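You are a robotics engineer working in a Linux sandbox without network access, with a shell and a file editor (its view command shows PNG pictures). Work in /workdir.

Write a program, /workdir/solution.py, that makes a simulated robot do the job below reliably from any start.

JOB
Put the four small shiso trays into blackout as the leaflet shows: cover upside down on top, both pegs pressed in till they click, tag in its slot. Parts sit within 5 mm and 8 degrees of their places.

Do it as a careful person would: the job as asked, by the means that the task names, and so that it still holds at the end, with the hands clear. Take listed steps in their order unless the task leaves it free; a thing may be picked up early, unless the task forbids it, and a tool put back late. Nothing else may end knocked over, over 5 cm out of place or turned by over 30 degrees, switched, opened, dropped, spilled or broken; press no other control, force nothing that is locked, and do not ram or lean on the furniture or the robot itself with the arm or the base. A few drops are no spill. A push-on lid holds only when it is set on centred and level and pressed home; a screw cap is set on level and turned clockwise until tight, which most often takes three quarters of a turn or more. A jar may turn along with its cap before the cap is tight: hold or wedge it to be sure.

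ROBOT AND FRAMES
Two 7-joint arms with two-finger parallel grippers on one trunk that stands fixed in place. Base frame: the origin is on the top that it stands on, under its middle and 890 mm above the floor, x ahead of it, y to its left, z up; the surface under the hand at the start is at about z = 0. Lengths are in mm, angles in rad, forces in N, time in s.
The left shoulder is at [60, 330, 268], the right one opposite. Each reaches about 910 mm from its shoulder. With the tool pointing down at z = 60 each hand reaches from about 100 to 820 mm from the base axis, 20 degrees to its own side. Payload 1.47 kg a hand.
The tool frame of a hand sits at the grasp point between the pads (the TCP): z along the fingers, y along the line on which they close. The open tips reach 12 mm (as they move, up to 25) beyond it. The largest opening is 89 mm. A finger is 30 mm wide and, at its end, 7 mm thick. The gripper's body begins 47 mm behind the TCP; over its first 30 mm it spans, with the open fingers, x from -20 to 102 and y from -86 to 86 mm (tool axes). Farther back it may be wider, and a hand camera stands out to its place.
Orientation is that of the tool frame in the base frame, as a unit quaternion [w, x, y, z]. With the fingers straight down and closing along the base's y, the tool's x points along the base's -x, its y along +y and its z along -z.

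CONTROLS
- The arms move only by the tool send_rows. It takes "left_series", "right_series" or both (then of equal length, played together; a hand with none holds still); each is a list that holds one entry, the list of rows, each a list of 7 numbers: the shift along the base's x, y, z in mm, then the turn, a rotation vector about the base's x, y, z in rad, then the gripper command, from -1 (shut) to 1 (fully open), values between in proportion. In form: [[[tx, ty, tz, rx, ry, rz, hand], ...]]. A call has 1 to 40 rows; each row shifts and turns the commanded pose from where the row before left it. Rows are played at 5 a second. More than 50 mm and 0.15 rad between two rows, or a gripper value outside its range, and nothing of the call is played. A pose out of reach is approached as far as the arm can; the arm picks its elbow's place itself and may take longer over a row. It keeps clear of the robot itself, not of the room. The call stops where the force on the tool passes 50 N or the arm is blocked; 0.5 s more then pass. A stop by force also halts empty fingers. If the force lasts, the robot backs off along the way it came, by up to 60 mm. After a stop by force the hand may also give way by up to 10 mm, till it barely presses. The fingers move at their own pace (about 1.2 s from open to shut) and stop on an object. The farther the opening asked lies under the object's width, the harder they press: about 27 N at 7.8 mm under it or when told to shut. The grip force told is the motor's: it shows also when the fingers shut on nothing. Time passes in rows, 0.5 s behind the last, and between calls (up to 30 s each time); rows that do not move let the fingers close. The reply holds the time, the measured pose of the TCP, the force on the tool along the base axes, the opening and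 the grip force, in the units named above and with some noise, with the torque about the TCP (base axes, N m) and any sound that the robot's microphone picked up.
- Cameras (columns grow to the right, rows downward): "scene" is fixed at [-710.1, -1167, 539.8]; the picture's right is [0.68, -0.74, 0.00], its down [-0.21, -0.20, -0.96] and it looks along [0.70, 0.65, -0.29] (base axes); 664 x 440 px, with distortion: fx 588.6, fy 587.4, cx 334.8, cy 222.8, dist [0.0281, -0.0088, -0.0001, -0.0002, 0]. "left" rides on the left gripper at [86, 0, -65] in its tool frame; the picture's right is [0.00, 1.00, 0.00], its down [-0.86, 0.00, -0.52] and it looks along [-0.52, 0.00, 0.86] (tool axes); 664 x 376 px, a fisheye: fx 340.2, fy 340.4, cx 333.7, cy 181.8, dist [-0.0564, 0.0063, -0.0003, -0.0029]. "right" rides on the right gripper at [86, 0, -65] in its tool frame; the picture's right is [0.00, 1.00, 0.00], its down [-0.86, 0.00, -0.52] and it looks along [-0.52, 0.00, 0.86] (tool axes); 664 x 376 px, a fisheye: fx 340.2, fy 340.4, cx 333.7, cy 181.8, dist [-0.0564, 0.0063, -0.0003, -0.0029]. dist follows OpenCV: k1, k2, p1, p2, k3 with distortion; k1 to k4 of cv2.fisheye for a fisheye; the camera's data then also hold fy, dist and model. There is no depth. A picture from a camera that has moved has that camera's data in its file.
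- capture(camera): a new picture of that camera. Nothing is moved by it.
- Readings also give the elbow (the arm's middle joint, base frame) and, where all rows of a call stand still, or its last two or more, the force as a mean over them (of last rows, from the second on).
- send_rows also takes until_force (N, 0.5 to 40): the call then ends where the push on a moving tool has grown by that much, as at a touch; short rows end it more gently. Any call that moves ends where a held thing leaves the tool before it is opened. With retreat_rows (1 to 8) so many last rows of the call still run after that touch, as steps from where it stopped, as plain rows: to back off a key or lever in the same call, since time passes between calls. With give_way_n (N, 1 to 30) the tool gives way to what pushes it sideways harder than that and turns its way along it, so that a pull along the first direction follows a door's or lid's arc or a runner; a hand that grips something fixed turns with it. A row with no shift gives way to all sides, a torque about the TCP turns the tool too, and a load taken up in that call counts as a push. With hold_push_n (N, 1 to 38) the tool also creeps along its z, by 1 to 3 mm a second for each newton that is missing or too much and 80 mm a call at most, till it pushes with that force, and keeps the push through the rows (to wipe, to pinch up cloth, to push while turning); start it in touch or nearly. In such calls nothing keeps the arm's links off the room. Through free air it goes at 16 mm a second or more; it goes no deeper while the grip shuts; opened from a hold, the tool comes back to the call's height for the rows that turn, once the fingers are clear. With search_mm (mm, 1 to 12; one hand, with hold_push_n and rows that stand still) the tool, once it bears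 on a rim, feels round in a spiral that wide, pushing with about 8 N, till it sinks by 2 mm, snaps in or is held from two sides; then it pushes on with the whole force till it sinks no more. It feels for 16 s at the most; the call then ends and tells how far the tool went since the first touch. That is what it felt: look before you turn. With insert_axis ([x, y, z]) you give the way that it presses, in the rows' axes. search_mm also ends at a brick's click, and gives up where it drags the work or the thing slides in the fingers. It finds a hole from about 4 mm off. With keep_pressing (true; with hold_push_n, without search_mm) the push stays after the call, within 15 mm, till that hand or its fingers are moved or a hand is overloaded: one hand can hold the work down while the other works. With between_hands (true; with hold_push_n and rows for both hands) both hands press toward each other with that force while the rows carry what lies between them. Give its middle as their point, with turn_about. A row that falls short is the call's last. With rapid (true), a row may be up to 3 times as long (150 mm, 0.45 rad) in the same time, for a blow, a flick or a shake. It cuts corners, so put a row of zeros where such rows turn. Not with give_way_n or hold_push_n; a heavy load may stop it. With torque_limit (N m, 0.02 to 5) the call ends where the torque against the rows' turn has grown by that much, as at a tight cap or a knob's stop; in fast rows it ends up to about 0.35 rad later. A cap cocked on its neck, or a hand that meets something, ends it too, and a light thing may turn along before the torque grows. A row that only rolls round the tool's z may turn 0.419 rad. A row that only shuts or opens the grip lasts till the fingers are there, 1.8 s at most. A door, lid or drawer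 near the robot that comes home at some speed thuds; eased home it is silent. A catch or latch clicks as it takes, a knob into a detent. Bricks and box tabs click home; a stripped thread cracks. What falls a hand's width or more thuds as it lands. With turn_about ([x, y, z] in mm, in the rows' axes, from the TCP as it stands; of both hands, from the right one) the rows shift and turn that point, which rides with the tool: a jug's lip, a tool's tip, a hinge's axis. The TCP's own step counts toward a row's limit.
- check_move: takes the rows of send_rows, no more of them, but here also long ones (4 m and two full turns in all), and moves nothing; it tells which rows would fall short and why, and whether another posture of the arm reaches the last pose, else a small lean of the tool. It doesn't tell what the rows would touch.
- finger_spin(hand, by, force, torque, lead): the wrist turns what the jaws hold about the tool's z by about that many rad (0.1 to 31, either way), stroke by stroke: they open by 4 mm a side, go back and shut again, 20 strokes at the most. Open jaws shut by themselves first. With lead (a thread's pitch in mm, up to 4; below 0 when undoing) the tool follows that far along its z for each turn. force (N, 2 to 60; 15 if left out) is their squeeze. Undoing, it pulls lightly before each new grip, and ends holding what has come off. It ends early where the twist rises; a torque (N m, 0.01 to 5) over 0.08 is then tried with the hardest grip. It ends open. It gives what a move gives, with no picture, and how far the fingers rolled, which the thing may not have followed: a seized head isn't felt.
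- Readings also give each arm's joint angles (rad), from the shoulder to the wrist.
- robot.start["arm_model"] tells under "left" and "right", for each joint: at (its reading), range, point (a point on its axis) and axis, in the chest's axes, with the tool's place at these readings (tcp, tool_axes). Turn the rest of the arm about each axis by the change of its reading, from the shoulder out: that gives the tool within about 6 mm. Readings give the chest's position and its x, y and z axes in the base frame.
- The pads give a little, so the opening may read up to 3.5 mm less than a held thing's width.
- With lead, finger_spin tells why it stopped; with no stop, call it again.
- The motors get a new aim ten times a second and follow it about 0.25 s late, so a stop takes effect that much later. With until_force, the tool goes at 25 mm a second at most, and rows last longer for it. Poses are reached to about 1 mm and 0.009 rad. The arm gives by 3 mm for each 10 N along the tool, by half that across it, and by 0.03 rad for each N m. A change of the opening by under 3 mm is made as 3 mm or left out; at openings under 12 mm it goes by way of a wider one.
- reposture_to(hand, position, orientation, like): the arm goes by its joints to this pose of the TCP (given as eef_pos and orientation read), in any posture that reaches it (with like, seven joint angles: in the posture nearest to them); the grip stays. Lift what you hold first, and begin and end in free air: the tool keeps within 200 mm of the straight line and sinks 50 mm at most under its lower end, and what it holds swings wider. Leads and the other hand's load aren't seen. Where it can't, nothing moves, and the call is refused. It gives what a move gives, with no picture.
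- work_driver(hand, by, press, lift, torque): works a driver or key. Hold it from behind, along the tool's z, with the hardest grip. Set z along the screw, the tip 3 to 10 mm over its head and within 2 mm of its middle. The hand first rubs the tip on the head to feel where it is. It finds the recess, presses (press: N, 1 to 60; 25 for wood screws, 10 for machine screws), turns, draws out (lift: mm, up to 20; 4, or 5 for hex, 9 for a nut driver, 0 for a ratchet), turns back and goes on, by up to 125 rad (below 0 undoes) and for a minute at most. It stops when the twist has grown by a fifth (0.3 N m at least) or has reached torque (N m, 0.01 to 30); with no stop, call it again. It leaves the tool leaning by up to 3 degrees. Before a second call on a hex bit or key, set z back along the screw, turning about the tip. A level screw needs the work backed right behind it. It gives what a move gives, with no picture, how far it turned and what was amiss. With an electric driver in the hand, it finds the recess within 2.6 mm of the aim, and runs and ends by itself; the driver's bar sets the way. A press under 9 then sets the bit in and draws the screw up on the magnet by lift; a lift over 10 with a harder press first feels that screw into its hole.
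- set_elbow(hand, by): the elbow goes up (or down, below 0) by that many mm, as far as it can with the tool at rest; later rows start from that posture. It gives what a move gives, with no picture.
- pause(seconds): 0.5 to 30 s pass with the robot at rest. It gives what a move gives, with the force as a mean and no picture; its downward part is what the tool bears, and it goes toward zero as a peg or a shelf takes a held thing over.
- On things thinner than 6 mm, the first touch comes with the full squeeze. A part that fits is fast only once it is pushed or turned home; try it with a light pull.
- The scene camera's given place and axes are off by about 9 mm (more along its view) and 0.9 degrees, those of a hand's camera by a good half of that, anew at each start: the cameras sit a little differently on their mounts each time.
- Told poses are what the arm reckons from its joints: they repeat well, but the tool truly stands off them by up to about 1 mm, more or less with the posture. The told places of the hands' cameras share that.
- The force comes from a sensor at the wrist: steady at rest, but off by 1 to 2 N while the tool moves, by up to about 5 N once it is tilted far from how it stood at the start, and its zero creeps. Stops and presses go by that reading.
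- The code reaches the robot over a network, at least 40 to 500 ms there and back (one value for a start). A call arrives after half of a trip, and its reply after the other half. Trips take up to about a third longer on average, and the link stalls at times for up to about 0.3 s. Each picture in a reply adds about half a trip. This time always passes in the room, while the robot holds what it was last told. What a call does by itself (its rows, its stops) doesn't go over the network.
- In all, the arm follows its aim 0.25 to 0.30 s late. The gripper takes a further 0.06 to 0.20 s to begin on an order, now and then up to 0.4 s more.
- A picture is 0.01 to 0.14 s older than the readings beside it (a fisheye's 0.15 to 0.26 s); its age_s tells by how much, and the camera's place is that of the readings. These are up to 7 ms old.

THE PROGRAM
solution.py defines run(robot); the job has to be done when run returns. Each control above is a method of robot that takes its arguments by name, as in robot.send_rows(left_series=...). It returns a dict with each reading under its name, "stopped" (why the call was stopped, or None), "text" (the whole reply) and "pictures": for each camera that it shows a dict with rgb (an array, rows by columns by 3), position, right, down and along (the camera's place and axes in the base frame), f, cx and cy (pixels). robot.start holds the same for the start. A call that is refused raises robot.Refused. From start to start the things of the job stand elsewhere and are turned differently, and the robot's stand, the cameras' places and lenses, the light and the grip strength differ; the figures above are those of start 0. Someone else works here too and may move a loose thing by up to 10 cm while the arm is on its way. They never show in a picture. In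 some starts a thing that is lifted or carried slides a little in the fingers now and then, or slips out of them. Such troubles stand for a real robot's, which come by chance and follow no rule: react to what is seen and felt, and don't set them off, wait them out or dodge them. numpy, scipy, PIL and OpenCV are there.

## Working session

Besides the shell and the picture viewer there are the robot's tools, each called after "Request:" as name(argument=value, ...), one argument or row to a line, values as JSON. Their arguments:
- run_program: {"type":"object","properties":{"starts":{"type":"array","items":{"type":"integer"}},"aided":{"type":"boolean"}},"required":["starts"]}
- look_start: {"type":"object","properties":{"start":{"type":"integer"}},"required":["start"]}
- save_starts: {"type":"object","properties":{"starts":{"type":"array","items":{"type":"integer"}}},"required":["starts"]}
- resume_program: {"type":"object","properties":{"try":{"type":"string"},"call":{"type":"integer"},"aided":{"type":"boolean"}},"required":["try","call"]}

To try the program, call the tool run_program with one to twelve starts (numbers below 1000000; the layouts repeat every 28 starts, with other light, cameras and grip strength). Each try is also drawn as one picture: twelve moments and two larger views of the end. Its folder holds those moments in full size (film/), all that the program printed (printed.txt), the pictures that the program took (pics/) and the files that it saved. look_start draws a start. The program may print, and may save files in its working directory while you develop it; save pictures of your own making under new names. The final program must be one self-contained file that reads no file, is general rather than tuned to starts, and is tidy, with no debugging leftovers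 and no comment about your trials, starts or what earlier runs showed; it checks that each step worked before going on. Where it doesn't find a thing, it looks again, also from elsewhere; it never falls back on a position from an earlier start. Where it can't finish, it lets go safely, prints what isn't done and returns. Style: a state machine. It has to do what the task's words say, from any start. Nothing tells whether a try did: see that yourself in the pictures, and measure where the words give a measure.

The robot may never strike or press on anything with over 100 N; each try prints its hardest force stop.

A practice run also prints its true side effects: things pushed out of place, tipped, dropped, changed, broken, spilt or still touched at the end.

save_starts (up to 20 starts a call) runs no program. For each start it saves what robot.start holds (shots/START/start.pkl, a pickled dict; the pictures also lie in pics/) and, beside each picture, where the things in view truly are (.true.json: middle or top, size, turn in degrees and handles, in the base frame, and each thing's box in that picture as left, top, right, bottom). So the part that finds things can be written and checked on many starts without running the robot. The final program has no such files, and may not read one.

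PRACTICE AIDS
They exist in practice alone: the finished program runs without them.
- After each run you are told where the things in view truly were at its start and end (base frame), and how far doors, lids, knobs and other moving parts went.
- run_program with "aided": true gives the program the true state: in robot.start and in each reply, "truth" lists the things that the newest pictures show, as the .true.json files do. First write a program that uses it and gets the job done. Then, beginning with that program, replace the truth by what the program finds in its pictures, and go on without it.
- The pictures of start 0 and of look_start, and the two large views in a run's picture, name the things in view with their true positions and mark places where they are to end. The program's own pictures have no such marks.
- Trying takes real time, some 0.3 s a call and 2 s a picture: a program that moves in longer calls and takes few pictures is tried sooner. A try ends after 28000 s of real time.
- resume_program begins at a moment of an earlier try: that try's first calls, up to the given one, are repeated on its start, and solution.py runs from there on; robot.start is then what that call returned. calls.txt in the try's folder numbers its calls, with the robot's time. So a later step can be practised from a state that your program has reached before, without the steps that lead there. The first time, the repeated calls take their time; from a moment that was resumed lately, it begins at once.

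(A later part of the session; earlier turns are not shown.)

Request:
run_program(
  starts=[3],
  aided=true,
)

```text
start 3: the program crashed; ended at 193 s after 94 calls; force stops 0; side effects: dark dome is still touched; picture: runs/015_start3/film.png
truly, at the start (base frame, mm): square watering tray middle [331.0, -180.0, 28.0], turned -90.0 degrees; small shiso tray middle [285.0, 215.0, 40.0], turned -76.0 degrees; small shiso tray middle [423.0, 55.0, 40.0], turned 0.0 degrees; small shiso tray middle [285.0, 55.0, 40.0], turned 91.0 degrees; small shiso tray middle [463.0, 320.0, 32.0], turned -106.0 degrees; square cover tray middle [276.0, -580.0, 28.0], turned 89.0 degrees; crop tag middle [187.0, 200.0, 37.0], turned -90.0 degrees; rim peg middle [187.0, 115.0, 29.0], turned -90.0 degrees; rim peg middle [187.0, 55.0, 29.0], turned -90.0 degrees; misting bottle trigger middle [269.0, 358.0, 184.0], turned to -0.0 degrees (shut 0.0, open 20.0); misting bottle middle [239.0, 363.0, 114.0], turned 170.0 degrees; tray work board middle [325.0, -200.0, 17.0], turned -90.0 degrees; blackout leaflet middle [600.0, -198.0, 133.0], turned -89.0 degrees
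truly, at the end (base frame, mm): square watering tray middle [331.0, -180.0, 28.0], turned -90.0 degrees; small shiso tray middle [398.0, -121.0, 53.0], turned -89.0 degrees; small shiso tray middle [285.0, -120.0, 49.0], turned 2.0 degrees; small shiso tray middle [398.0, -237.0, 49.0], turned 89.0 degrees; small shiso tray middle [284.0, -239.0, 49.0], turned -91.0 degrees; square cover tray middle [440.0, 186.0, 154.0], turned 120.0 degrees; crop tag middle [187.0, 200.0, 37.0], turned -90.0 degrees; rim peg middle [187.0, 115.0, 29.0], turned -90.0 degrees; rim peg middle [187.0, 55.0, 29.0], turned -90.0 degrees; misting bottle trigger middle [269.0, 358.0, 184.0], turned to -0.0 degrees (shut 0.0, open 20.0); misting bottle middle [239.0, 363.0, 114.0], turned 170.0 degrees; blackout leaflet middle [662.0, -190.0, 133.0], turned -103.0 degrees; tray work board middle [325.0, -200.0, 17.0], turned -90.0 degrees
truly, parts that move: misting bottle trigger turns from 0 (shut) to 20 (open) degrees: -0 at the start, -0 to -0 on the way, -0 at the end
4, -0.76] []
touch True [ 396.   -236.     87.17] right 128.1 [396.4, -237.5, 90.3] stopped in row 5 (right hand): the force on the tool changed by as much as was asked; the commanded pose now lies on the row's line, as far along as the tool got F [-1.3, 2.2, -0.4] M [0.08, 0.01, -0.12] w 17.6 28.5 q [0.38, -0.16, -0.12, 2.66, -0.03, 0.64, -0.75] []
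   TRUE small shiso tray [398.0, -121.0, 53.0] -89.0 0 [21.0, 85.0]
   TRUE small shiso tray [285.0, -120.0, 49.0] 2.0 5 [13.0, 85.0]
   TRUE small shiso tray [398.0, -237.0, 49.0] 89.0 5 [13.0, 85.0]
   TRUE small shiso tray [284.0, -239.0, 49.0] -91.0 5 [13.0, 85.0]
   TRUE square watering tray [331.0, -180.0, 28.0] -90.0 0 [8.0, 48.0]
seat [ 396. -236.   14.]
right (array([390., 140.,   8.]), array([[ 0.87, -0.5 ,  0.  ],
       [-0.5 , -0.87,  0.  ],
       [ 0.  ,  0.  , -1.  ]]))
in False right 166.7 [348.5, -463.7, 50.0] None F [-0.3, -1.0, 0.3] M [0.13, 0.01, 0.04] w 35.6 0.0 q [-0.09, 0.0, 0.07, 2.76, -1.21, 0.85, 1.06] []
hook right 168.7 [348.4, -463.6, 49.8] None F [-0.4, -0.5, 0.4] M [0.15, 0.02, -0.04] w 13.5 28.4 q [-0.09, 0.0, 0.07, 2.76, -1.22, 0.85, 1.06] []
lift right 172.4 [348.8, -462.1, 160.0] None F [-0.3, -0.6, -1.0] M [0.3, -0.1, 0.04] w 13.5 27.9 q [0.0, -0.39, 0.04, 2.77, -0.92, 1.06, 0.65] []
   TRUE square cover tray [277.0, -582.0, 139.0] 89.0 1 [117.0, 162.0]
V right 190.1 [488.7, 171.8, 333.5] None F [0.3, -0.6, -2.4] M [0.15, -0.09, 0.07] w 11.1 28.1 q [-0.22, 0.34, 1.05, 2.06, -0.59, -0.11, 1.79] []
   TRUE square cover tray [444.0, 210.0, 204.0] 77.0 78 [43.0, 365.0]
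Traceback (most recent call last):
  File "solution.py", line 907, in run
    pots(link,s,P); flip(link,s,P); carry(link,s,P)
                    ~~~~^^^^^^^^^^
  File "solution.py", line 885, in flip
    A.move(shifted(sh.path[1],Z*2),step=15,angle=.06); snap(link,A.side,'c3'); show(A,'H'); tshow(link,'cover'); print('expect',compose(leaning(spot,HANDOVER_LEAN),level([0,0,-20],0))[0])
    ~~~~~~^^^^^^^^^^^^^^^^^^^^^^^^^^^^^^^^^^^^^^^^^^^
  File "solution.py", line 477, in move
    miss = self.check_arrival(poses[-1])
  File "solution.py", line 471, in check_arrival
    raise Unreachable(f"the {self.side} hand fell short by {miss[0]:.0f} mm")
<run_path>.Unreachable: the right hand fell short by 34 mm
```

```bash
cd /workdir; wc -l src/*.py tools/*.py exp*.py
```

```text
  120 src/a_head.py
  368 src/b_arm.py
  119 src/c_parts.py
  202 src/f_plans.py
   59 tools/ba.py
   42 tools/base.py
   93 tools/base2.py
   22 tools/cam.py
   19 tools/cm.py
   44 tools/dev.py
   56 tools/exp_job.py
   19 tools/g.py
   37 tools/kin0.py
   16 tools/leaf.py
   14 tools/m1.py
   15 tools/mont.py
   14 tools/off.py
   12 tools/summ.py
   56 exp.py
   10 exp2.py
 1337 total
```

```bash
cd /workdir; cat src/a_head.py src/b_arm.py
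```

```text
"""Blackout set: four shiso trays into the watering tray, the cover upside down on top,
two pegs pressed home and the crop tag in its slot.

Lengths are in mm and angles in rad. A pose is a pair (position, rotation matrix) in the base frame.
"""
import itertools

import cv2
import numpy as np
from scipy.optimize import least_squares
from scipy.spatial.transform import Rotation

DEG = np.pi / 180
X, Y, Z = np.eye(3)
DOWN = np.diag([-1.0, 1.0, -1.0])
SIDES = ("left", "right")


class Trouble(Exception):
    """A step did not work; the state machine decides how to go on."""


class Unreachable(Trouble):
    """No clear way was found for a move."""


class Slipped(Trouble):
    """A held thing left the fingers."""


# ---------------------------------------------------------------- geometry

def vec(*values):
    return np.array(values, float)


def unit(v):
    return v / np.linalg.norm(v, axis=-1, keepdims=True)


def turn(rotvec):
    return Rotation.from_rotvec(rotvec).as_matrix()


def rotvec(matrix):
    return Rotation.from_matrix(matrix).as_rotvec()


def heading(angle):
    return vec(np.cos(angle), np.sin(angle), 0)


def bearing(v):
    return np.arctan2(v[1], v[0])


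def wrap(angle, period=2 * np.pi):
    return (angle + period / 2) % period - period / 2


def tool_axes(along, closing):
    """Tool orientation whose fingers point `along` and close along `closing`."""
    z = unit(along)
    y = unit(closing - z * (closing @ z))
    return np.column_stack([np.cross(y, z), y, z])


def pointing_down(yaw):
    return turn(Z * yaw) @ DOWN


def compose(a, b):
    return a[0] + a[1] @ b[0], a[1] @ b[1]


def inverse(a):
    return -a[1].T @ a[0], a[1].T


def shifted(pose, offset):
    return pose[0] + offset, pose[1]


def backed(pose, distance):
    """A tool pose drawn back along the fingers."""
    return pose[0] - pose[1][:, 2] * distance, pose[1]


def at_height(pose, z):
    return vec(pose[0][0], pose[0][1], z), pose[1]


def level(position, yaw):
    return np.array(position, float), turn(Z * yaw)


def yaw_of(pose):
    return bearing(pose[1][:, 0])


def pieces(a, b, step, angle):
    """How many even steps lead from one pose to the other."""
    return int(np.ceil(max(1, np.linalg.norm(b[0] - a[0]) / step, np.linalg.norm(rotvec(b[1] @ a[1].T)) / angle)))


class Box:
    """An obstacle: a box with rounded edges."""

    def __init__(self, centre, size, axes=np.eye(3), radius=0.0):
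        self.centre, self.axes, self.radius = np.asarray(centre, float), axes, radius
        self.half = np.maximum(np.asarray(size, float) / 2 - radius, 0)

    def distance(self, points):
        d = np.abs((points - self.centre) @ self.axes) - self.half
        return np.linalg.norm(np.maximum(d, 0), axis=-1) + np.minimum(d.max(-1), 0) - self.radius


def upright_box(xy, size, z0, z1, yaw=0.0, radius=0.0):
    return Box([xy[0], xy[1], (z0 + z1) / 2], [size[0], size[1], z1 - z0], turn(Z * yaw), radius)


# ---------------------------------------------------------------- the robot

FULL_OPENING = 89.0
NO_LOAD = np.zeros((0, 4))
ROBOT_STAND = [Box([0, 0, 40], [130, 130, 140], radius=30), Box([-45, 0, 70], [190, 80, 50]),
               Box([-100, 0, 440], [50, 50, 800], turn(Y * -14 * DEG), 25)]


def tip_length(opening):
    """How far the finger tips stand beyond the TCP."""
    return float(np.interp(opening, [0, 16, 30, 50, 70, 89], [24.6, 25.2, 25, 23, 19, 12.5]))


def hand_spheres(opening):
    """The gripper as rows of (x, y, z, radius) in the tool frame."""
    tip, gap = tip_length(opening), opening / 2
    knuckle = np.interp(opening, [0, 40, 89], [47, 62, 77]), np.interp(opening, [0, 40, 89], [-46, -50, -68])
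    rows = []
    for s in (-1, 1):
        rows += [(x, s * (gap + 3.5), tip - z, 3.5) for x in np.linspace(-12, 12, 5) for z in (3.5, 9)]
        rows += [(x, s * (gap + 6.5), tip - z, 6.5) for x in (-9, 0, 9) for z in (17, 27, 37)]
        rows += [(x, s * (gap + 12), tip - 48, 10) for x in (-7, 7)]
        rows += [(0, s * knuckle[0], knuckle[1], 11), (0, s * (knuckle[0] + gap + 14) / 2, (knuckle[1] + tip - 48) / 2, 10)]
        rows += [(0, s * 33, -68, 26), (0, s * 24, -100, 33), (0, s * 14, -130, 38)]
    rows += [(0, 0, -68, 26), (0, 0, -170, 42), (0, 42, -165, 15), (-42, 0, -92, 21), (-42, 0, -112, 21),
             (90, 0, -79, 23), (60, 0, -103, 13)]
    return np.array(rows, float)


class Chain:
    """Kinematics of one arm; postures come as arrays of shape (n, 7)."""

    def __init__(self, start, side):
        model = start["arm_model"][side]
        chest = np.array(start["chest position"], float)
        self.at = np.array(model["at"])
        self.low, self.high = np.array(model["range"]).T
        self.points = np.array(model["point"]) + chest
        self.axes = unit(np.array(model["axis"]))
        self.tcp = np.array(model["tcp"]) + chest
        self.tool = Rotation.from_matrix(np.array(model["tool_axes"]).T).as_matrix()
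        self.skew = np.array([np.cross(np.eye(3), a) for a in self.axes])
        self.skew2 = self.skew @ self.skew
        self.base = self.points[0]

    def forward(self, q):
        """TCP, tool axes, joint axes and joint points."""
        n = len(q)
        rot, shift = np.tile(np.eye(3), (n, 1, 1)), np.zeros((n, 3))
        axes, points = np.empty((n, 7, 3)), np.empty((n, 7, 3))
        sin, ver = np.sin(q - self.at), 1 - np.cos(q - self.at)
        for i in range(7):
            axes[:, i], points[:, i] = rot @ self.axes[i], rot @ self.points[i] + shift
            rot = rot @ (np.eye(3) + sin[:, i, None, None] * self.skew[i] + ver[:, i, None, None] * self.skew2[i])
            shift = points[:, i] - rot @ self.points[i]
        return rot @ self.tcp + shift, rot @ self.tool, axes, points

    def pose(self, q):
        tcp, tool, _, _ = self.forward(q[None])
        return tcp[0], tool[0]

    def step(self, q, position, rotation, damping):
        """The smallest joint step toward a pose, and the error left before it."""
        tcp, tool, axes, points = self.forward(q)
        spin = Rotation.from_matrix(rotation @ tool.transpose(0, 2, 1)).as_rotvec()
        error = np.hstack([(position - tcp) / 300, spin])
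        jt = np.concatenate([np.cross(axes, tcp[:, None] - points) / 300, axes], 2)
        dq = (jt @ np.linalg.solve(jt.transpose(0, 2, 1) @ jt + damping * np.eye(6), error[..., None]))[..., 0]
        return dq / np.maximum(1, np.abs(dq).max(1) / 0.5)[:, None], np.linalg.norm(error, axis=1)

    def solve(self, position, rotation, rng):
        """Postures for n poses, each from a random guess, and which of them reach their pose."""
        q = rng.uniform(self.low * 0.85, self.high * 0.85, (len(position), 7))
        q[:, 1] *= 0.6
        q[:, 2] *= 0.5
        q[:, 3] = rng.uniform(1.0, 2.8, len(q))
        for _ in range(36):
            dq, error = self.step(q, position, rotation, 1e-3)
            q = np.clip(q + dq, self.low + 0.14, self.high - 0.12)
        return q, error < 2e-3

    def track(self, q, positions, rotations):
        """Follows paths of shape (steps, n, ...) as the controller does; gives the postures and which paths hold."""
        trace, good = [q], np.ones(len(q), bool)
        for position, rotation in zip(positions, rotations):
            for _ in range(3):
                dq, error = self.step(q, position, rotation, 1e-5)
                q = q + dq
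            good &= (error < 6e-3) & (np.abs(q - trace[-1]).max(1) < 0.6)
            trace.append(q)
        return np.array(trace), good

    def slack(self, q):
        return np.minimum(q - self.low, self.high - q).min(-1)

    def spheres(self, q, in_hand):
        """Centres (n, m, 3) and radii of the arm: 4 for the column, 4 upper arm, 5 forearm, 2 wrist, then `in_hand`."""
        tcp, tool, axes, p = self.forward(q)
        fore = unit(p[:, 4] - p[:, 3] - axes[:, 4] * ((p[:, 4] - p[:, 3]) * axes[:, 4]).sum(1, keepdims=True))
        crook = p[:, 3] + 60 * fore
        parts = [p[:, 0] - Z * h for h in (220, 150, 80, 0)]
        parts += [p[:, 1] + (p[:, 2] - p[:, 1]) * f for f in (0.25, 0.5, 0.75)] + [p[:, 3]]
        parts += [crook + (p[:, 4] - crook) * f for f in (0.2, 0.4, 0.6, 0.8, 1.0)]
        parts += [p[:, 6] - tool[:, :, 2] * h for h in (55, 100)]
        radii = [56, 52, 56, 72, 72, 62, 56, 72, 60, 48, 46, 54, 58, 48, 48]
        hand = tcp[:, None] + in_hand[:, :3] @ tool.transpose(0, 2, 1)
        return np.concatenate([np.stack(parts, 1), hand], 1), np.r_[radii, in_hand[:, 3]]


def sphere_gap(a, radii_a, b, radii_b):
    """Least gap between two sets of spheres, for each posture."""
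    square = (a * a).sum(-1)[..., :, None] + (b * b).sum(-1)[..., None, :] - 2 * a @ b.swapaxes(-1, -2)
    return (np.sqrt(np.maximum(square, 0)) - radii_a[:, None] - radii_b).min((-1, -2))


class Link:
    """The connection to the robot, with its newest readings."""

    def __init__(self, robot):
        self.robot, self.readings = robot, robot.start
        self.rng = np.random.default_rng(0)
        self.arms = {side: Arm(self, side) for side in SIDES}

    def call(self, name, **arguments):
        try:
            self.readings = getattr(self.robot, name)(**arguments)
        except self.robot.Refused as refusal:
            raise Unreachable(str(refusal)) from None
        return self.readings

    def send(self, rows, force=None):
        """Plays the rows of one hand or both ({side: rows}); tells whether a push of `force` ended them."""
        settings = {"until_force": force} if force else {}
        for first in range(0, len(next(iter(rows.values()))), 40):
            series = {f"{side}_series": [some[first:first + 40]] for side, some in rows.items()}
            stopped = self.call("send_rows", **series, **settings)["stopped"]
            if stopped and "left the tool" in stopped:
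                raise Slipped(stopped)
            if stopped and not force:
                raise Trouble(stopped)
            if stopped:
                return True
        return False

    def together(self, paths, step=25.0, angle=0.08, force=None):
        """Both hands follow their poses ({side: poses}) in step."""
        rows = {side: [] for side in SIDES}
        last = {side: self.arms[side].pose for side in SIDES}
        for targets in zip(*(paths[side] for side in SIDES)):
            count = max(pieces(last[side], target, step, angle) for side, target in zip(SIDES, targets))
            for side, target in zip(SIDES, targets):
                rows[side] += [self.arms[side].row(last[side], target, count)] * count
                last[side] = target
        if self.send({side: rows[side] + self.arms[side].still(0 if force else 2) for side in SIDES}, force):
            return True
        for side in SIDES:
            self.arms[side].check_arrival(last[side])
        return False

    def grip_together(self, opening):
        for arm in self.arms.values():
            arm.asked = float(opening)
        self.send({side: arm.still(7) for side, arm in self.arms.items()})
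        return np.array([self.arms[side].opening for side in SIDES])

    def rest(self, seconds=0.5):
        self.call("pause", seconds=seconds)


class Plan:
    """One way for an arm to follow a path: its postures on the way, and what that costs."""

    def __init__(self, arm, choice, path, postures, marks, cost):
        self.arm, self.choice, self.path, self.cost = arm, choice, path, cost
        self.postures, self.marks = postures, marks
        self.entry, self.exit = postures[0], postures[-1]

    def carries(self, load, first, last, obstacles, beside):
        """Whether a load (spheres in the tool frame) stays clear between two poses of the path."""
        postures = self.postures[self.marks[first]:self.marks[last] + 1]
        return self.arm.clearance(postures, obstacles, np.vstack([hand_spheres(20), load]), beside).min() > 0


class Arm:
    """One arm: readings, collision-checked planning and moves."""

    def __init__(self, link, side):
        self.link, self.side = link, side
        self.outward = 1 if side == "left" else -1
        self.chain = Chain(link.robot.start, side)
        self.asked = FULL_OPENING
        self.load = NO_LOAD
        self.home = None

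    def read(self, name):
        return np.array(self.link.readings[f"{self.side}_{name}"], float)

    @property
    def pose(self):
        return self.read("eef_pos"), Rotation.from_quat(np.roll(self.read("orientation"), -1)).as_matrix()

    @property
    def posture(self):
        return self.read("joint angles")

    @property
    def opening(self):
        return float(self.read("gripper_width"))

    @property
    def force(self):
        return self.read("wrist_force")

    @property
    def other(self):
        return self.link.arms[SIDES[1 - SIDES.index(self.side)]]

    def shape(self):
        return np.vstack([hand_spheres(self.opening), self.load])

    def body(self, posture=None, shape=None):
        """The larger spheres of the arm, as it stands or in another posture."""
        posture, shape = self.posture if posture is None else posture, self.shape() if shape is None else shape
        centres, radii = self.chain.spheres(posture[None], shape[shape[:, 3] > 9])
        return centres[0], radii

    def parked(self):
        return self.body(self.home, hand_spheres(FULL_OPENING))

    def column(self):
        centres, radii = self.body()
        return centres[:4], radii[:4]

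    def clearance(self, q, obstacles, shape, beside):
        """Room to spare for each posture, with the other arm's spheres `beside`; links are asked more room than fingers."""
        centres, radii = self.chain.spheres(q, shape)
        moving, padded = centres[:, 4:], radii[4:] + np.clip(radii[4:] - 10, 0, 30) * 0.4
        room = (moving[..., 2] - padded).min(1) + 1.0
        for box in obstacles + ROBOT_STAND:
            room = np.minimum(room, (box.distance(moving) - padded).min(1))
        coarse = np.flatnonzero(radii > 9)
        ends = coarse[coarse >= 13]
        room = np.minimum(room, sphere_gap(centres[:, ends], radii[ends], centres[:, :8], radii[:8]) + 4)
        room = np.minimum(room, sphere_gap(centres[:, 10:13], radii[10:13], centres[:, :4], radii[:4]) + 10)
        hand = coarse[coarse >= 15]
        room = np.minimum(room, sphere_gap(centres[:, hand], radii[hand], centres[:, 8:12], radii[8:12]) + 4)
        return np.minimum(room, sphere_gap(centres[:, coarse], radii[coarse], *beside) - 15)

    def plans(self, options, obstacles, opening, beside=None, guesses=12, start=None):
        """Ways to follow one of the options (choice, poses, penalty), cheapest first.

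        All options have as many poses. With `start`, they begin in that posture."""
        if not options:
            return []
        beside = self.other.parked() if beside is None else beside
        ways = [[np.array([o[1][k][j] for o in options]) for j in (0, 1)] for k in range(len(options[0][1]))]
        positions, rotations, marks = [ways[0][0]], [ways[0][1]], [0]
        for (p0, r0), (p1, r1) in zip(ways, ways[1:]):
            spin = rotvec(r1 @ r0.transpose(0, 2, 1))
            count = int(np.ceil(max(np.linalg.norm(p1 - p0, axis=1).max() / 45, np.linalg.norm(spin, axis=1).max() / 0.2, 1)))
            for f in np.arange(1, count + 1) / count:
                positions.append(p0 + (p1 - p0) * f)
                rotations.append(turn(spin * f) @ r0)
            marks.append(marks[-1] + count)
        positions, rotations = np.array(positions), np.array(rotations)
        reach = np.linalg.norm(positions - 247 * rotations[..., 2] - self.chain.base, axis=-1)
        index = np.flatnonzero((reach.max(0) < 730) & (reach.min(0) > 170))
        if not len(index):
            return []
        if start is None:
            index = np.repeat(index, guesses)
            q, solved = self.chain.solve(positions[0, index], rotations[0, index], self.link.rng)
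            index, q = index[solved], q[solved]
        else:
            q = np.tile(start, (len(index), 1))
        if not len(index):
            return []
        trace, good = self.chain.track(q, positions[1:, index], rotations[1:, index])
        ahead = trace if start is None else trace[1:]
        slack = self.chain.slack(ahead).min(0)
        good &= (slack > (0.07 if start is None else 0.02)) & (trace[..., 3].min(0) > 0.4)
        elbow = np.min([self.chain.forward(q)[3][:, 3, 2] for q in trace[::3]], 0)
        cost = (np.array([options[i][2] for i in index]) + 4 * np.maximum(0, 0.35 - slack) + np.maximum(0, 520 - elbow) / 150
                + 0.12 * np.linalg.norm(trace[0] - self.posture, axis=1) + 0.15 * np.abs(trace[..., 4]).max(0)
                + 0.15 * np.abs(trace[..., 2]).max(0) + 2 * np.maximum(0, 0.9 - trace[..., 3].min(0))
                + 0.3 * np.abs(np.diff(trace, axis=0)).max((0, 2), initial=0))
        keep, room, shape = np.flatnonzero(good), np.full(len(index), np.inf), hand_spheres(opening)
        for k in sorted(range(len(ahead)), key=lambda k: positions[k - len(ahead), :, 2].mean()):
            if len(keep):
                room[keep] = np.minimum(room[keep], self.clearance(ahead[k, keep], obstacles, shape, beside))
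                keep = keep[room[keep] > 0]
        cost += np.maximum(0, 6 - room) / 6
        return [Plan(self, *options[index[k]][:2], trace[:, k], marks, cost[k]) for k in keep[np.argsort(cost[keep])]]

    def route(self, here, goal, obstacles, shape, beside):
        """Postures that lead by straight joint moves to the goal, clear of the obstacles, or None."""
        least = min(12.0, *(self.clearance(np.array([here, goal]), obstacles, shape, beside) - 3))

        def free(a, b):
            steps = np.linspace(a, b, 3 + int(np.abs(b - a).max() / 0.05))[1:-1]
            return self.clearance(steps, obstacles, shape, beside).min() > least

        if free(here, goal):
            return [goal]
        rng = self.link.rng
        for spread in (0.3, 0.6, 1.0):
            vias = here + (goal - here) * rng.uniform(0.1, 0.9, (80, 1)) + rng.normal(0, spread, (80, 7))
            vias = np.clip(vias, self.chain.low + 0.15, self.chain.high - 0.15)
            vias = vias[(self.clearance(vias, obstacles, shape, beside) > 25) & (self.chain.forward(vias)[0][:, 2] < 700)]
            length = np.linalg.norm(vias - here, axis=1) + np.linalg.norm(vias - goal, axis=1)
            for via in vias[np.argsort(length)[:25]]:
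                if free(here, via) and free(via, goal):
                    return [via, goal]
        return None

    def reposture(self, goal, obstacles, stride=1.6):
        """Goes to a posture by the joints, in pieces short enough to keep to the checked route."""
        if np.abs(goal - self.posture).max() < 0.02:
            return
        stations = self.route(self.posture, goal, obstacles, self.shape(), self.other.body())
        if stations is None:
            raise Unreachable(f"no free route for the {self.side} arm")
        for station in stations:
            here = self.posture
            for q in np.linspace(here, station, 2 + int(np.abs(station - here).max() / stride))[1:]:
                position, rotation = self.chain.pose(q)
                orientation = np.roll(Rotation.from_matrix(rotation).as_quat(), 1)
                stopped = self.link.call("reposture_to", hand=self.side, position=position.tolist(),
                                         orientation=orientation.tolist(), like=q.tolist())["stopped"]
                if stopped:
                    raise (Slipped if "left the tool" in stopped else Trouble)(stopped)

    def row(self, a, b, count=1):
        """The row that, played `count` times, leads from one pose to the other."""
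        return [*((b[0] - a[0]) / count).tolist(), *(rotvec(b[1] @ a[1].T) / count).tolist(), self.asked / FULL_OPENING * 2 - 1]

    def rows(self, poses, step, angle):
        rows = []
        for a, b in zip([self.pose, *poses], poses):
            count = pieces(a, b, step, angle)
            rows += [self.row(a, b, count)] * count
        return rows

    def still(self, count):
        return [[0.0] * 6 + [self.asked / FULL_OPENING * 2 - 1]] * count

    def check_arrival(self, pose):
        miss = np.linalg.norm(self.pose[0] - pose[0]), np.linalg.norm(rotvec(self.pose[1] @ pose[1].T))
        if miss[0] > 8 or miss[1] > 0.08:
            raise Unreachable(f"the {self.side} hand fell short by {miss[0]:.0f} mm")
        return miss

    def move(self, *poses, step=40.0, angle=0.14, exact=False):
        """Follows the poses in straight lines and checks that the tool arrived."""
        self.link.send({self.side: self.rows(poses, step, angle) + self.still(2)})
        miss = self.check_arrival(poses[-1])
        if exact and (miss[0] > 0.4 or miss[1] > 0.006):
            self.link.send({self.side: self.rows(poses[-1:], step, angle) + self.still(2)})

    def feel(self, target, force, step=3.0):
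        """Moves toward a pose till the push has grown by `force`; tells whether it touched."""
        return self.link.send({self.side: self.rows([target], step, 0.05) + self.still(1)}, force)

    def grip(self, opening):
        self.asked = float(np.clip(opening, 0, FULL_OPENING))
        self.link.send({self.side: self.still(3)})
        return self.opening
```

```bash
cd /workdir; cat src/c_parts.py src/f_plans.py
```

```text
# ---------------------------------------------------------------- the parts
# Watering tray ("tray") and cover: origin in the middle of the rim plane, z out of the open side,
# ears along y; the tray's slot lies toward +x. Small tray ("pot"): origin under its middle.
# Peg: origin under the head, z toward the head's top. Tag: origin at the stem's end, x across the plate.

BOARD_TOP = 8.0
TRAY_DEPTH, EAR_END, EAR_WIDTH, EAR_THICK, HOLE, SLOT = 40.0, 147.0, 25.5, 6.0, 134.0, 131.0
SEATS = {"orange": (56, -56), "blue": (56, 56), "purple": (-56, -56), "pink": (-56, 56)}
SEAT_DEPTH = 34.0
KNOB_WIDTH, HEAD_WIDTH, HEAD_LENGTH, SHANK_LENGTH, STEM_LENGTH = 18.0, 18.0, 18.0, 18.0, 22.5
TURNED_OVER = (np.zeros(3), np.diag([-1.0, 1.0, -1.0]))

COVER_SPHERES = np.array([(x, y, -20, 22) for x in np.linspace(-98, 98, 6) for y in np.linspace(-98, 98, 6)]
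                         + [(0, HOLE, -3, 13), (0, -HOLE, -3, 13)])
POT_SPHERES = np.array([(x, y, 20, 20) for x in (-35, 0, 35) for y in (-35, 0, 35)], float)
PEG_SPHERES = np.array([(0, 0, -12, 6.0)])
TAG_SPHERES = np.array([(0, 0, 5, 5), (0, -14, 36, 10), (0, 14, 36, 10)], float)


def placed(spheres, pose):
    return np.column_stack([spheres[:, :3] @ pose[1].T + pose[0], spheres[:, 3]])


def spun(pose, angle):
    """The pose turned about its own z."""
    return pose[0], pose[1] @ turn(Z * angle)


def fingers_at(tip, along, closing, width):
    """The tool pose that has the finger tips at a point when they are `width` apart."""
    return tip - along * tip_length(width), tool_axes(along, closing)


def hook_grasp(offset, sign):
    """Slanting over the cover's wall, beside the ear at +y: the rim jams between the pads."""
    along = -unit(Y + Z)
    return fingers_at(vec(offset, 115, -2) + along * 20, along, Y * sign, 14)


def ear_grasp(end, tilt, sign, reach):
    """Across an ear from the closed side, the lowest finger corner `reach` past the rim plane."""
    out = Y * end
    along, across = Z * np.cos(tilt) - out * np.sin(tilt), out * np.cos(tilt) + Z * np.sin(tilt)
    corner = out * (134.5 if tilt > 0 else 123 - 14 * np.tan(tilt)) + Z * reach
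    return fingers_at(corner + across * (-15 if tilt > 0 else 15), along, X * sign, EAR_WIDTH)


def knob_grasp(tilt, sign):
    along = -Z * np.cos(tilt) - X * np.sin(tilt)
    return fingers_at(Z * 56 + along * (8 - 10 * np.sin(tilt)), along, Y * sign, KNOB_WIDTH)


def peg_grasp(tilt, sign):
    """Across the head with the wrist leaning toward +x; from 30 degrees on it clears a top under a lying peg."""
    along, across = -Z * np.cos(tilt) - X * np.sin(tilt), X * np.cos(tilt) - Z * np.sin(tilt)
    corner = [np.interp(tilt / DEG, [0, 30, 45], values) for values in ([-11, -7.7, -7.7], [0, 0, 0], [5, 10, 14])]
    return fingers_at(corner + across * 15, along, Y * sign, HEAD_WIDTH)


def peg_press(tilt, sign):
    """Shut fingers on the head's top."""
    along, across = -Z * np.cos(tilt) - X * np.sin(tilt), X * np.cos(tilt) - Z * np.sin(tilt)
    return fingers_at(Z * HEAD_LENGTH + (across * -15 if tilt else X * 3), along, Y * sign, 0)


def tag_grasp(tilt, sign):
    along = -Z * np.cos(tilt) - Y * np.sin(tilt)
    return fingers_at(Z * 44 + along * (9 - 8 * abs(np.sin(tilt))), along, X * sign, 3)


def leaning(spot, angle):
    """The cover, upside down at `spot`, with its +y ear raised about the end of the other one."""
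    hinge = spot[0] - spot[1][:, 1] * EAR_END
    axes = turn(unit(np.cross(spot[1][:, 1], Z)) * angle) @ spot[1]
    return hinge + axes[:, 1] * EAR_END, axes


def stands(pose):
    return pose[1][2, 2] > 0.85


class Scene:
    """Where things were last seen, and where they belong."""

    def __init__(self):
        self.board = self.tray = self.cover = self.tag = None
        self.pots, self.pegs, self.fixed = {}, [], []

    def floor(self, point, margin=0.0):
        """Height of the top under a point."""
        inside = np.abs((point - self.board[0]) @ self.board[1])[:2] < vec(160, 460) + margin
        return BOARD_TOP if inside.all() else 0.0

    def seat(self, colour):
        return compose(self.tray, level([*SEATS[colour], -SEAT_DEPTH], 0))

    def lid(self):
        return compose(self.tray, TURNED_OVER)

    def hole(self, end):
        """The pose of a peg that is home; its x points away from the tray."""
        return compose(self.tray, level([0, end * HOLE, EAR_THICK], end * 90 * DEG))

    def slot(self):
        return compose(self.tray, level([SLOT, 0, -STEM_LENGTH], 0))

    def obstacles(self, *without):
        """Boxes for all things but the named ones: "tray", "cover", "tag", a colour or a peg's number."""
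        shapes = [("board", self.board, [((0, 0, -4), (320, 920, 8), 0)]), ("tag", self.tag, [((0, 0, 36), (4, 46, 28), 0)])]
        for name, pose in (("tray", self.tray), ("cover", self.cover)):
            shapes.append((name, pose, [((0, 0, -6), (240, 240, 12), 3), ((0, 0, -20), (216, 216, 40), 6)]))
            shapes.append((name + " ears", pose, [((0, 0, -3), (25, 292, 6), 0)]))
        shapes += [(colour, pose, [((0, 0, 22), (107, 107, 44), 8), ((0, 0, 50), (18, 18, 26), 4)]) for colour, pose in self.pots.items()]
        shapes += [(k, pose, [((0, 0, 9), (18, 18, 18), 5), ((0, 0, -9), (8, 8, 18), 3)]) for k, pose in enumerate(self.pegs)]
        return self.fixed + [Box(pose[0] + pose[1] @ centre, size, pose[1], radius)
                             for name, pose, boxes in shapes if pose is not None and name not in without
                             for centre, size, radius in boxes]


# ---------------------------------------------------------------- planning the steps
# The choice of each option is a function that gives its path for the scene as last seen.

EARS = ("tray ears", "cover ears")
CARRY_HEIGHT = 100.0
HANDOVER_LEAN = 62 * DEG


def option(path_of, penalty, *arguments):
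    def choice():
        return path_of(*arguments)
    return choice, choice(), penalty


def pick_and_place(start, goal, grasp, lift, detour=0.0):
    """Tool poses: ready, grasp, lifted, on the way, over the goal, at the goal, withdrawn."""
    first, last = compose(start, grasp), compose(goal, grasp)
    up, over = (shifted(tool, Z * max(lift - part[0][2], 45)) for tool, part in ((first, start), (last, goal)))
    middle = (up[0] + over[0]) / 2 + X * detour, turn(rotvec(over[1] @ up[1].T) / 2) @ up[1]
    return [shifted(first, Z * 65), first, up, middle, over, last, shifted(last, Z * 65)]


def cheapest(plans, count=6):
    return list(itertools.islice(plans, count))


class Planner:
    """Finds clear paths for each step."""

    def __init__(self, link, scene):
        self.link, self.scene = link, scene
        self.arms = list(link.arms.values())

    def either_arm(self, options, obstacles, opening, guesses=8):
        return sorted((p for arm in self.arms for p in arm.plans(options, obstacles, opening, guesses=guesses)), key=lambda p: p.cost)

    def transfers(self, options, part, spheres, obstacles, opening):
        """The best ways to carry a part along paths from `pick_and_place`."""
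        return cheapest(p for p in self.either_arm(options, obstacles, opening)
                        if p.carries(placed(spheres, compose(inverse(p.path[1]), part)), 2, 4, obstacles, p.arm.other.parked()))

    def pot(self, colour):
        scene = self.scene

        def path(azimuth, tilt, sign, quarter, detour):
            grasp = compose(level([0, 0, 0], azimuth), knob_grasp(tilt, sign))
            return pick_and_place(scene.pots[colour], spun(scene.seat(colour), quarter), grasp, CARRY_HEIGHT, detour)

        twist = yaw_of(scene.pots[colour]) - yaw_of(scene.tray)
        quarters = [q for q in np.arange(4) * 90 * DEG if abs(wrap(q - twist)) < 130 * DEG]
        for tilts, detours in (([0], [0]), ([0, 25 * DEG], [0, 110])):
            options = [option(path, tilt + detour / 400 + 0.2 * abs(wrap(quarter - twist)), azimuth, tilt, sign, quarter, detour)
                       for azimuth in np.arange(0, 360, 30) * DEG for tilt in tilts for sign in ((1, -1) if tilt else (1,))
                       for quarter in quarters for detour in detours]
            plans = self.transfers(options, scene.pots[colour], POT_SPHERES, scene.obstacles(colour), 44)
            if plans and plans[0].cost < 1.6:
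                break
        return plans

    def pair(self, paths, obstacles):
        """Plans for both arms, the cheapest pair that keeps apart; `paths` maps each side to its options."""
        plans = [arm.plans(paths[arm.side], obstacles, 42, arm.other.column(), guesses=20)[:30] for arm in self.arms]
        shape = hand_spheres(42)
        bodies = [[p.arm.chain.spheres(p.postures[::2], shape[shape[:, 3] > 9]) for p in some] for some in plans]
        best = None
        for (a, body_a), (b, body_b) in itertools.product(zip(plans[0], bodies[0]), zip(plans[1], bodies[1])):
            if best is None or a.cost + b.cost < best[0]:
                gap = sphere_gap(*body_a, *body_b).min()
                cost = a.cost + b.cost + max(0, 60 - gap) / 20
                if gap > 20 and (best is None or cost < best[0]):
                    best = cost, a, b
        return best

    def cover(self, start_of, goal_of):
        """Both hands take the upturned cover by its ears and set it down: (cost, left plan, right plan) or None."""
        obstacles = self.scene.obstacles(*EARS, "cover")
        found = []
        for end, half in itertools.product((1, -1), (0, np.pi)):
            start, goal = start_of(), spun(goal_of(), half)
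            if abs(wrap(yaw_of(goal) - yaw_of(start))) > 125 * DEG:
                continue
            count = pieces(start, goal, 28, 0.1)

            def path(ear, tilt, sign, half=half, count=count):
                first, last = start_of(), spun(goal_of(), half)
                spin, grasp = rotvec(last[1] @ first[1].T), ear_grasp(ear, tilt, sign, -0.9)
                way = [at_height((first[0] + (last[0] - first[0]) * f, turn(spin * f) @ first[1]), CARRY_HEIGHT)
                       for f in np.linspace(0, 1, count + 1)]
                return [compose(pose, grasp) for pose in [shifted(first, Z * 60), first, *way, last, shifted(last, Z * 60)]]

            way = [compose(tool, inverse(ear_grasp(1, 0, 1, -0.9))) for tool in path(1, 0, 1)[2:-2]]
            spheres = np.vstack([placed(COVER_SPHERES, pose) for pose in way])
            if any((box.distance(spheres[:, :3]) < spheres[:, 3] + 5).any() for box in obstacles):
                continue
            found.append(self.pair({side: [option(path, penalty, ear, tilt * DEG, sign) for sign in (1, -1)
                                           for tilt, penalty in ((0, 0), (-15, 0.6), (45, 1.5))]
                                    for side, ear in zip(SIDES, (end, -end))}, obstacles))
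        return min(filter(None, found), key=lambda pair: pair[0], default=None)

    def spots(self, holder):
        """Free places on the board to lay the cover down toward the holding arm's side, best first."""
        obstacles, spots = self.scene.obstacles("cover", "board"), []
        for x, y, skew in itertools.product(np.arange(300, 400, 15), np.arange(-420, 421, 20), (0, -15, 15, -30, 30)):
            spot = compose(level([x, y, BOARD_TOP], (90 - 90 * holder.outward + skew) * DEG), TURNED_OVER)
            if self.scene.floor(spot[0], -50) == BOARD_TOP:
                spheres = placed(COVER_SPHERES, spot)
                room = min((box.distance(spheres[:, :3]) - spheres[:, 3]).min() for box in obstacles)
                if room > 12:
                    spots.append((abs(y) / 300 + abs(x - 350) / 200 + abs(skew) / 100 + max(0, 30 - room) / 20, spot))
        apart = []
        for _, spot in sorted(spots, key=lambda s: s[0]):
            if all(pieces(spot, other, 25, 10 * DEG) > 1 for other in apart):
                apart.append(spot)
        return apart

    def turn_over(self):
        """Plans (lift, show, lay): one hand hooks the cover and leans it on an ear, the other lays it down."""
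        scene, obstacles = self.scene, self.scene.obstacles("cover", "cover ears")
        grasps = list(itertools.product((70, -70), (1, -1)))

        def lift_path(half, grasp):
            tool = compose(spun(scene.cover, half), hook_grasp(*grasp))
            return [backed(tool, 60), tool, shifted(tool, Z * 110)]

        found = []
        for holder in sorted(self.arms, key=lambda arm: np.linalg.norm(scene.cover[0] - arm.chain.base)):
            loads = {grasp: placed(COVER_SPHERES, inverse(hook_grasp(*grasp))) for grasp in grasps}
            lifts = {grasp: cheapest((p for p in holder.plans([option(lift_path, 0, half, grasp) for half in (0, np.pi)],
                                                              obstacles, 36, guesses=30)
                                      if p.carries(loads[grasp], 2, 2, obstacles, holder.other.parked())), 10) for grasp in grasps}
            for spot in self.spots(holder)[:24] if any(lifts.values()) else []:
                if len(found) > 3:
                    break
                ways = filter(None, (self.handover(holder, spot, g, lifts[g], loads[g], obstacles) for g in grasps if lifts[g]))
                way = min(ways, key=lambda w: w[0], default=None)
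                carry = way and self.cover(lambda: spot, scene.lid)
                if carry:
                    found.append((way[0] + carry[0], *way[1:]))
            if found:
                break
        return min(found, key=lambda f: f[0])[1:] if found else None

    def handover(self, holder, spot, grasp, lifts, load, obstacles):
        """The cheapest (cost, lift, show, lay) for one hook grasp and one spot, or None."""
        taker, hook = holder.other, hook_grasp(*grasp)
        shown = compose(leaning(spot, HANDOVER_LEAN), hook)
        path = [shifted(compose(leaning(spot, 75 * DEG), hook), Z * 70), shown, backed(shown, 60)]
        shows = cheapest((p for p in holder.plans([(spot, path, 0)], obstacles, 36, guesses=30)
                          if p.carries(load, 0, 0, obstacles, taker.parked())), 10)
        options = []
        for sign in (1, -1):
            arc = [compose(leaning(spot, a), ear_grasp(1, 0, sign, 5)) for a in np.linspace(HANDOVER_LEAN, 1.3 * DEG, 9)]
            options.append((spot, [backed(arc[0], 60), *arc, shifted(arc[-1], Z * 80)], 0))
        lays = taker.plans(options, obstacles, 44, guesses=20)[:8] if shows else []
        ways = []
        for show, lay in itertools.product(shows, lays):
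            beside = holder.body(show.postures[show.marks[1]], hand_spheres(36))
            links = beside[0][beside[1] > 30], beside[1][beside[1] > 30]
            if taker.clearance(lay.postures[:lay.marks[1] + 1], [], hand_spheres(44), links).min() > 5:
                ways += [(lift.cost + show.cost + lay.cost + 0.5 * np.linalg.norm(lift.exit - show.entry), lift, show, lay) for lift in lifts]
        shape = np.vstack([hand_spheres(14), load])
        return next((way for way in sorted(ways, key=lambda w: w[0])[:4]
                     if holder.route(way[1].exit, way[2].entry, obstacles, shape, taker.parked())), None)

    def peg(self, number, end):
        """Ways to stand a peg in a hole."""
        scene = self.scene

        def path(azimuth, tilt, sign, swing):
            goal = shifted(spun(scene.hole(end), swing), Z * 4)
            return pick_and_place(spun(scene.pegs[number], azimuth), goal, peg_grasp(tilt, sign), 125)

        if stands(scene.pegs[number]):
            grips = [(azimuth * DEG, tilt * DEG, tilt / 30) for azimuth in range(0, 360, 30) for tilt in (0, 22, 45)]
        else:
            grips = [(0, 45 * DEG, 0), (0, 32 * DEG, 0)]
        options = [option(path, penalty + abs(swing) / 60, azimuth, tilt, sign, swing * DEG)
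                   for azimuth, tilt, penalty in grips for sign in (1, -1) for swing in ((0, -25, 25, -50, 50) if tilt else (0,))]
        return self.transfers(options, scene.pegs[number], PEG_SPHERES, scene.obstacles(number, *EARS), 32)

    def press(self, number, end):
        scene = self.scene

        def path(azimuth, tilt, sign):
            tool = compose(spun(scene.hole(end), azimuth), peg_press(tilt, sign))
            return [shifted(tool, Z * 60), tool]

        options = [option(path, tilt / 20, azimuth * DEG, tilt * DEG, sign)
                   for azimuth in range(-90, 91, 30) for tilt in (0, 20) for sign in (1, -1)]
        return cheapest(self.either_arm(options, scene.obstacles(number), 0))

    def tag(self):
        scene = self.scene

        def path(tilt, sign, half, detour):
            return pick_and_place(scene.tag, spun(scene.slot(), half), tag_grasp(tilt, sign), 105, detour)

        options = [option(path, abs(tilt) / 40 + detour / 400, tilt * DEG, sign, half, detour)
                   for tilt in (0, -20, 20, -40, 40) for sign in (1, -1) for half in (0, np.pi) for detour in (0, 110)]
        return self.transfers(options, scene.tag, TAG_SPHERES, scene.obstacles("tag"), 20)
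```

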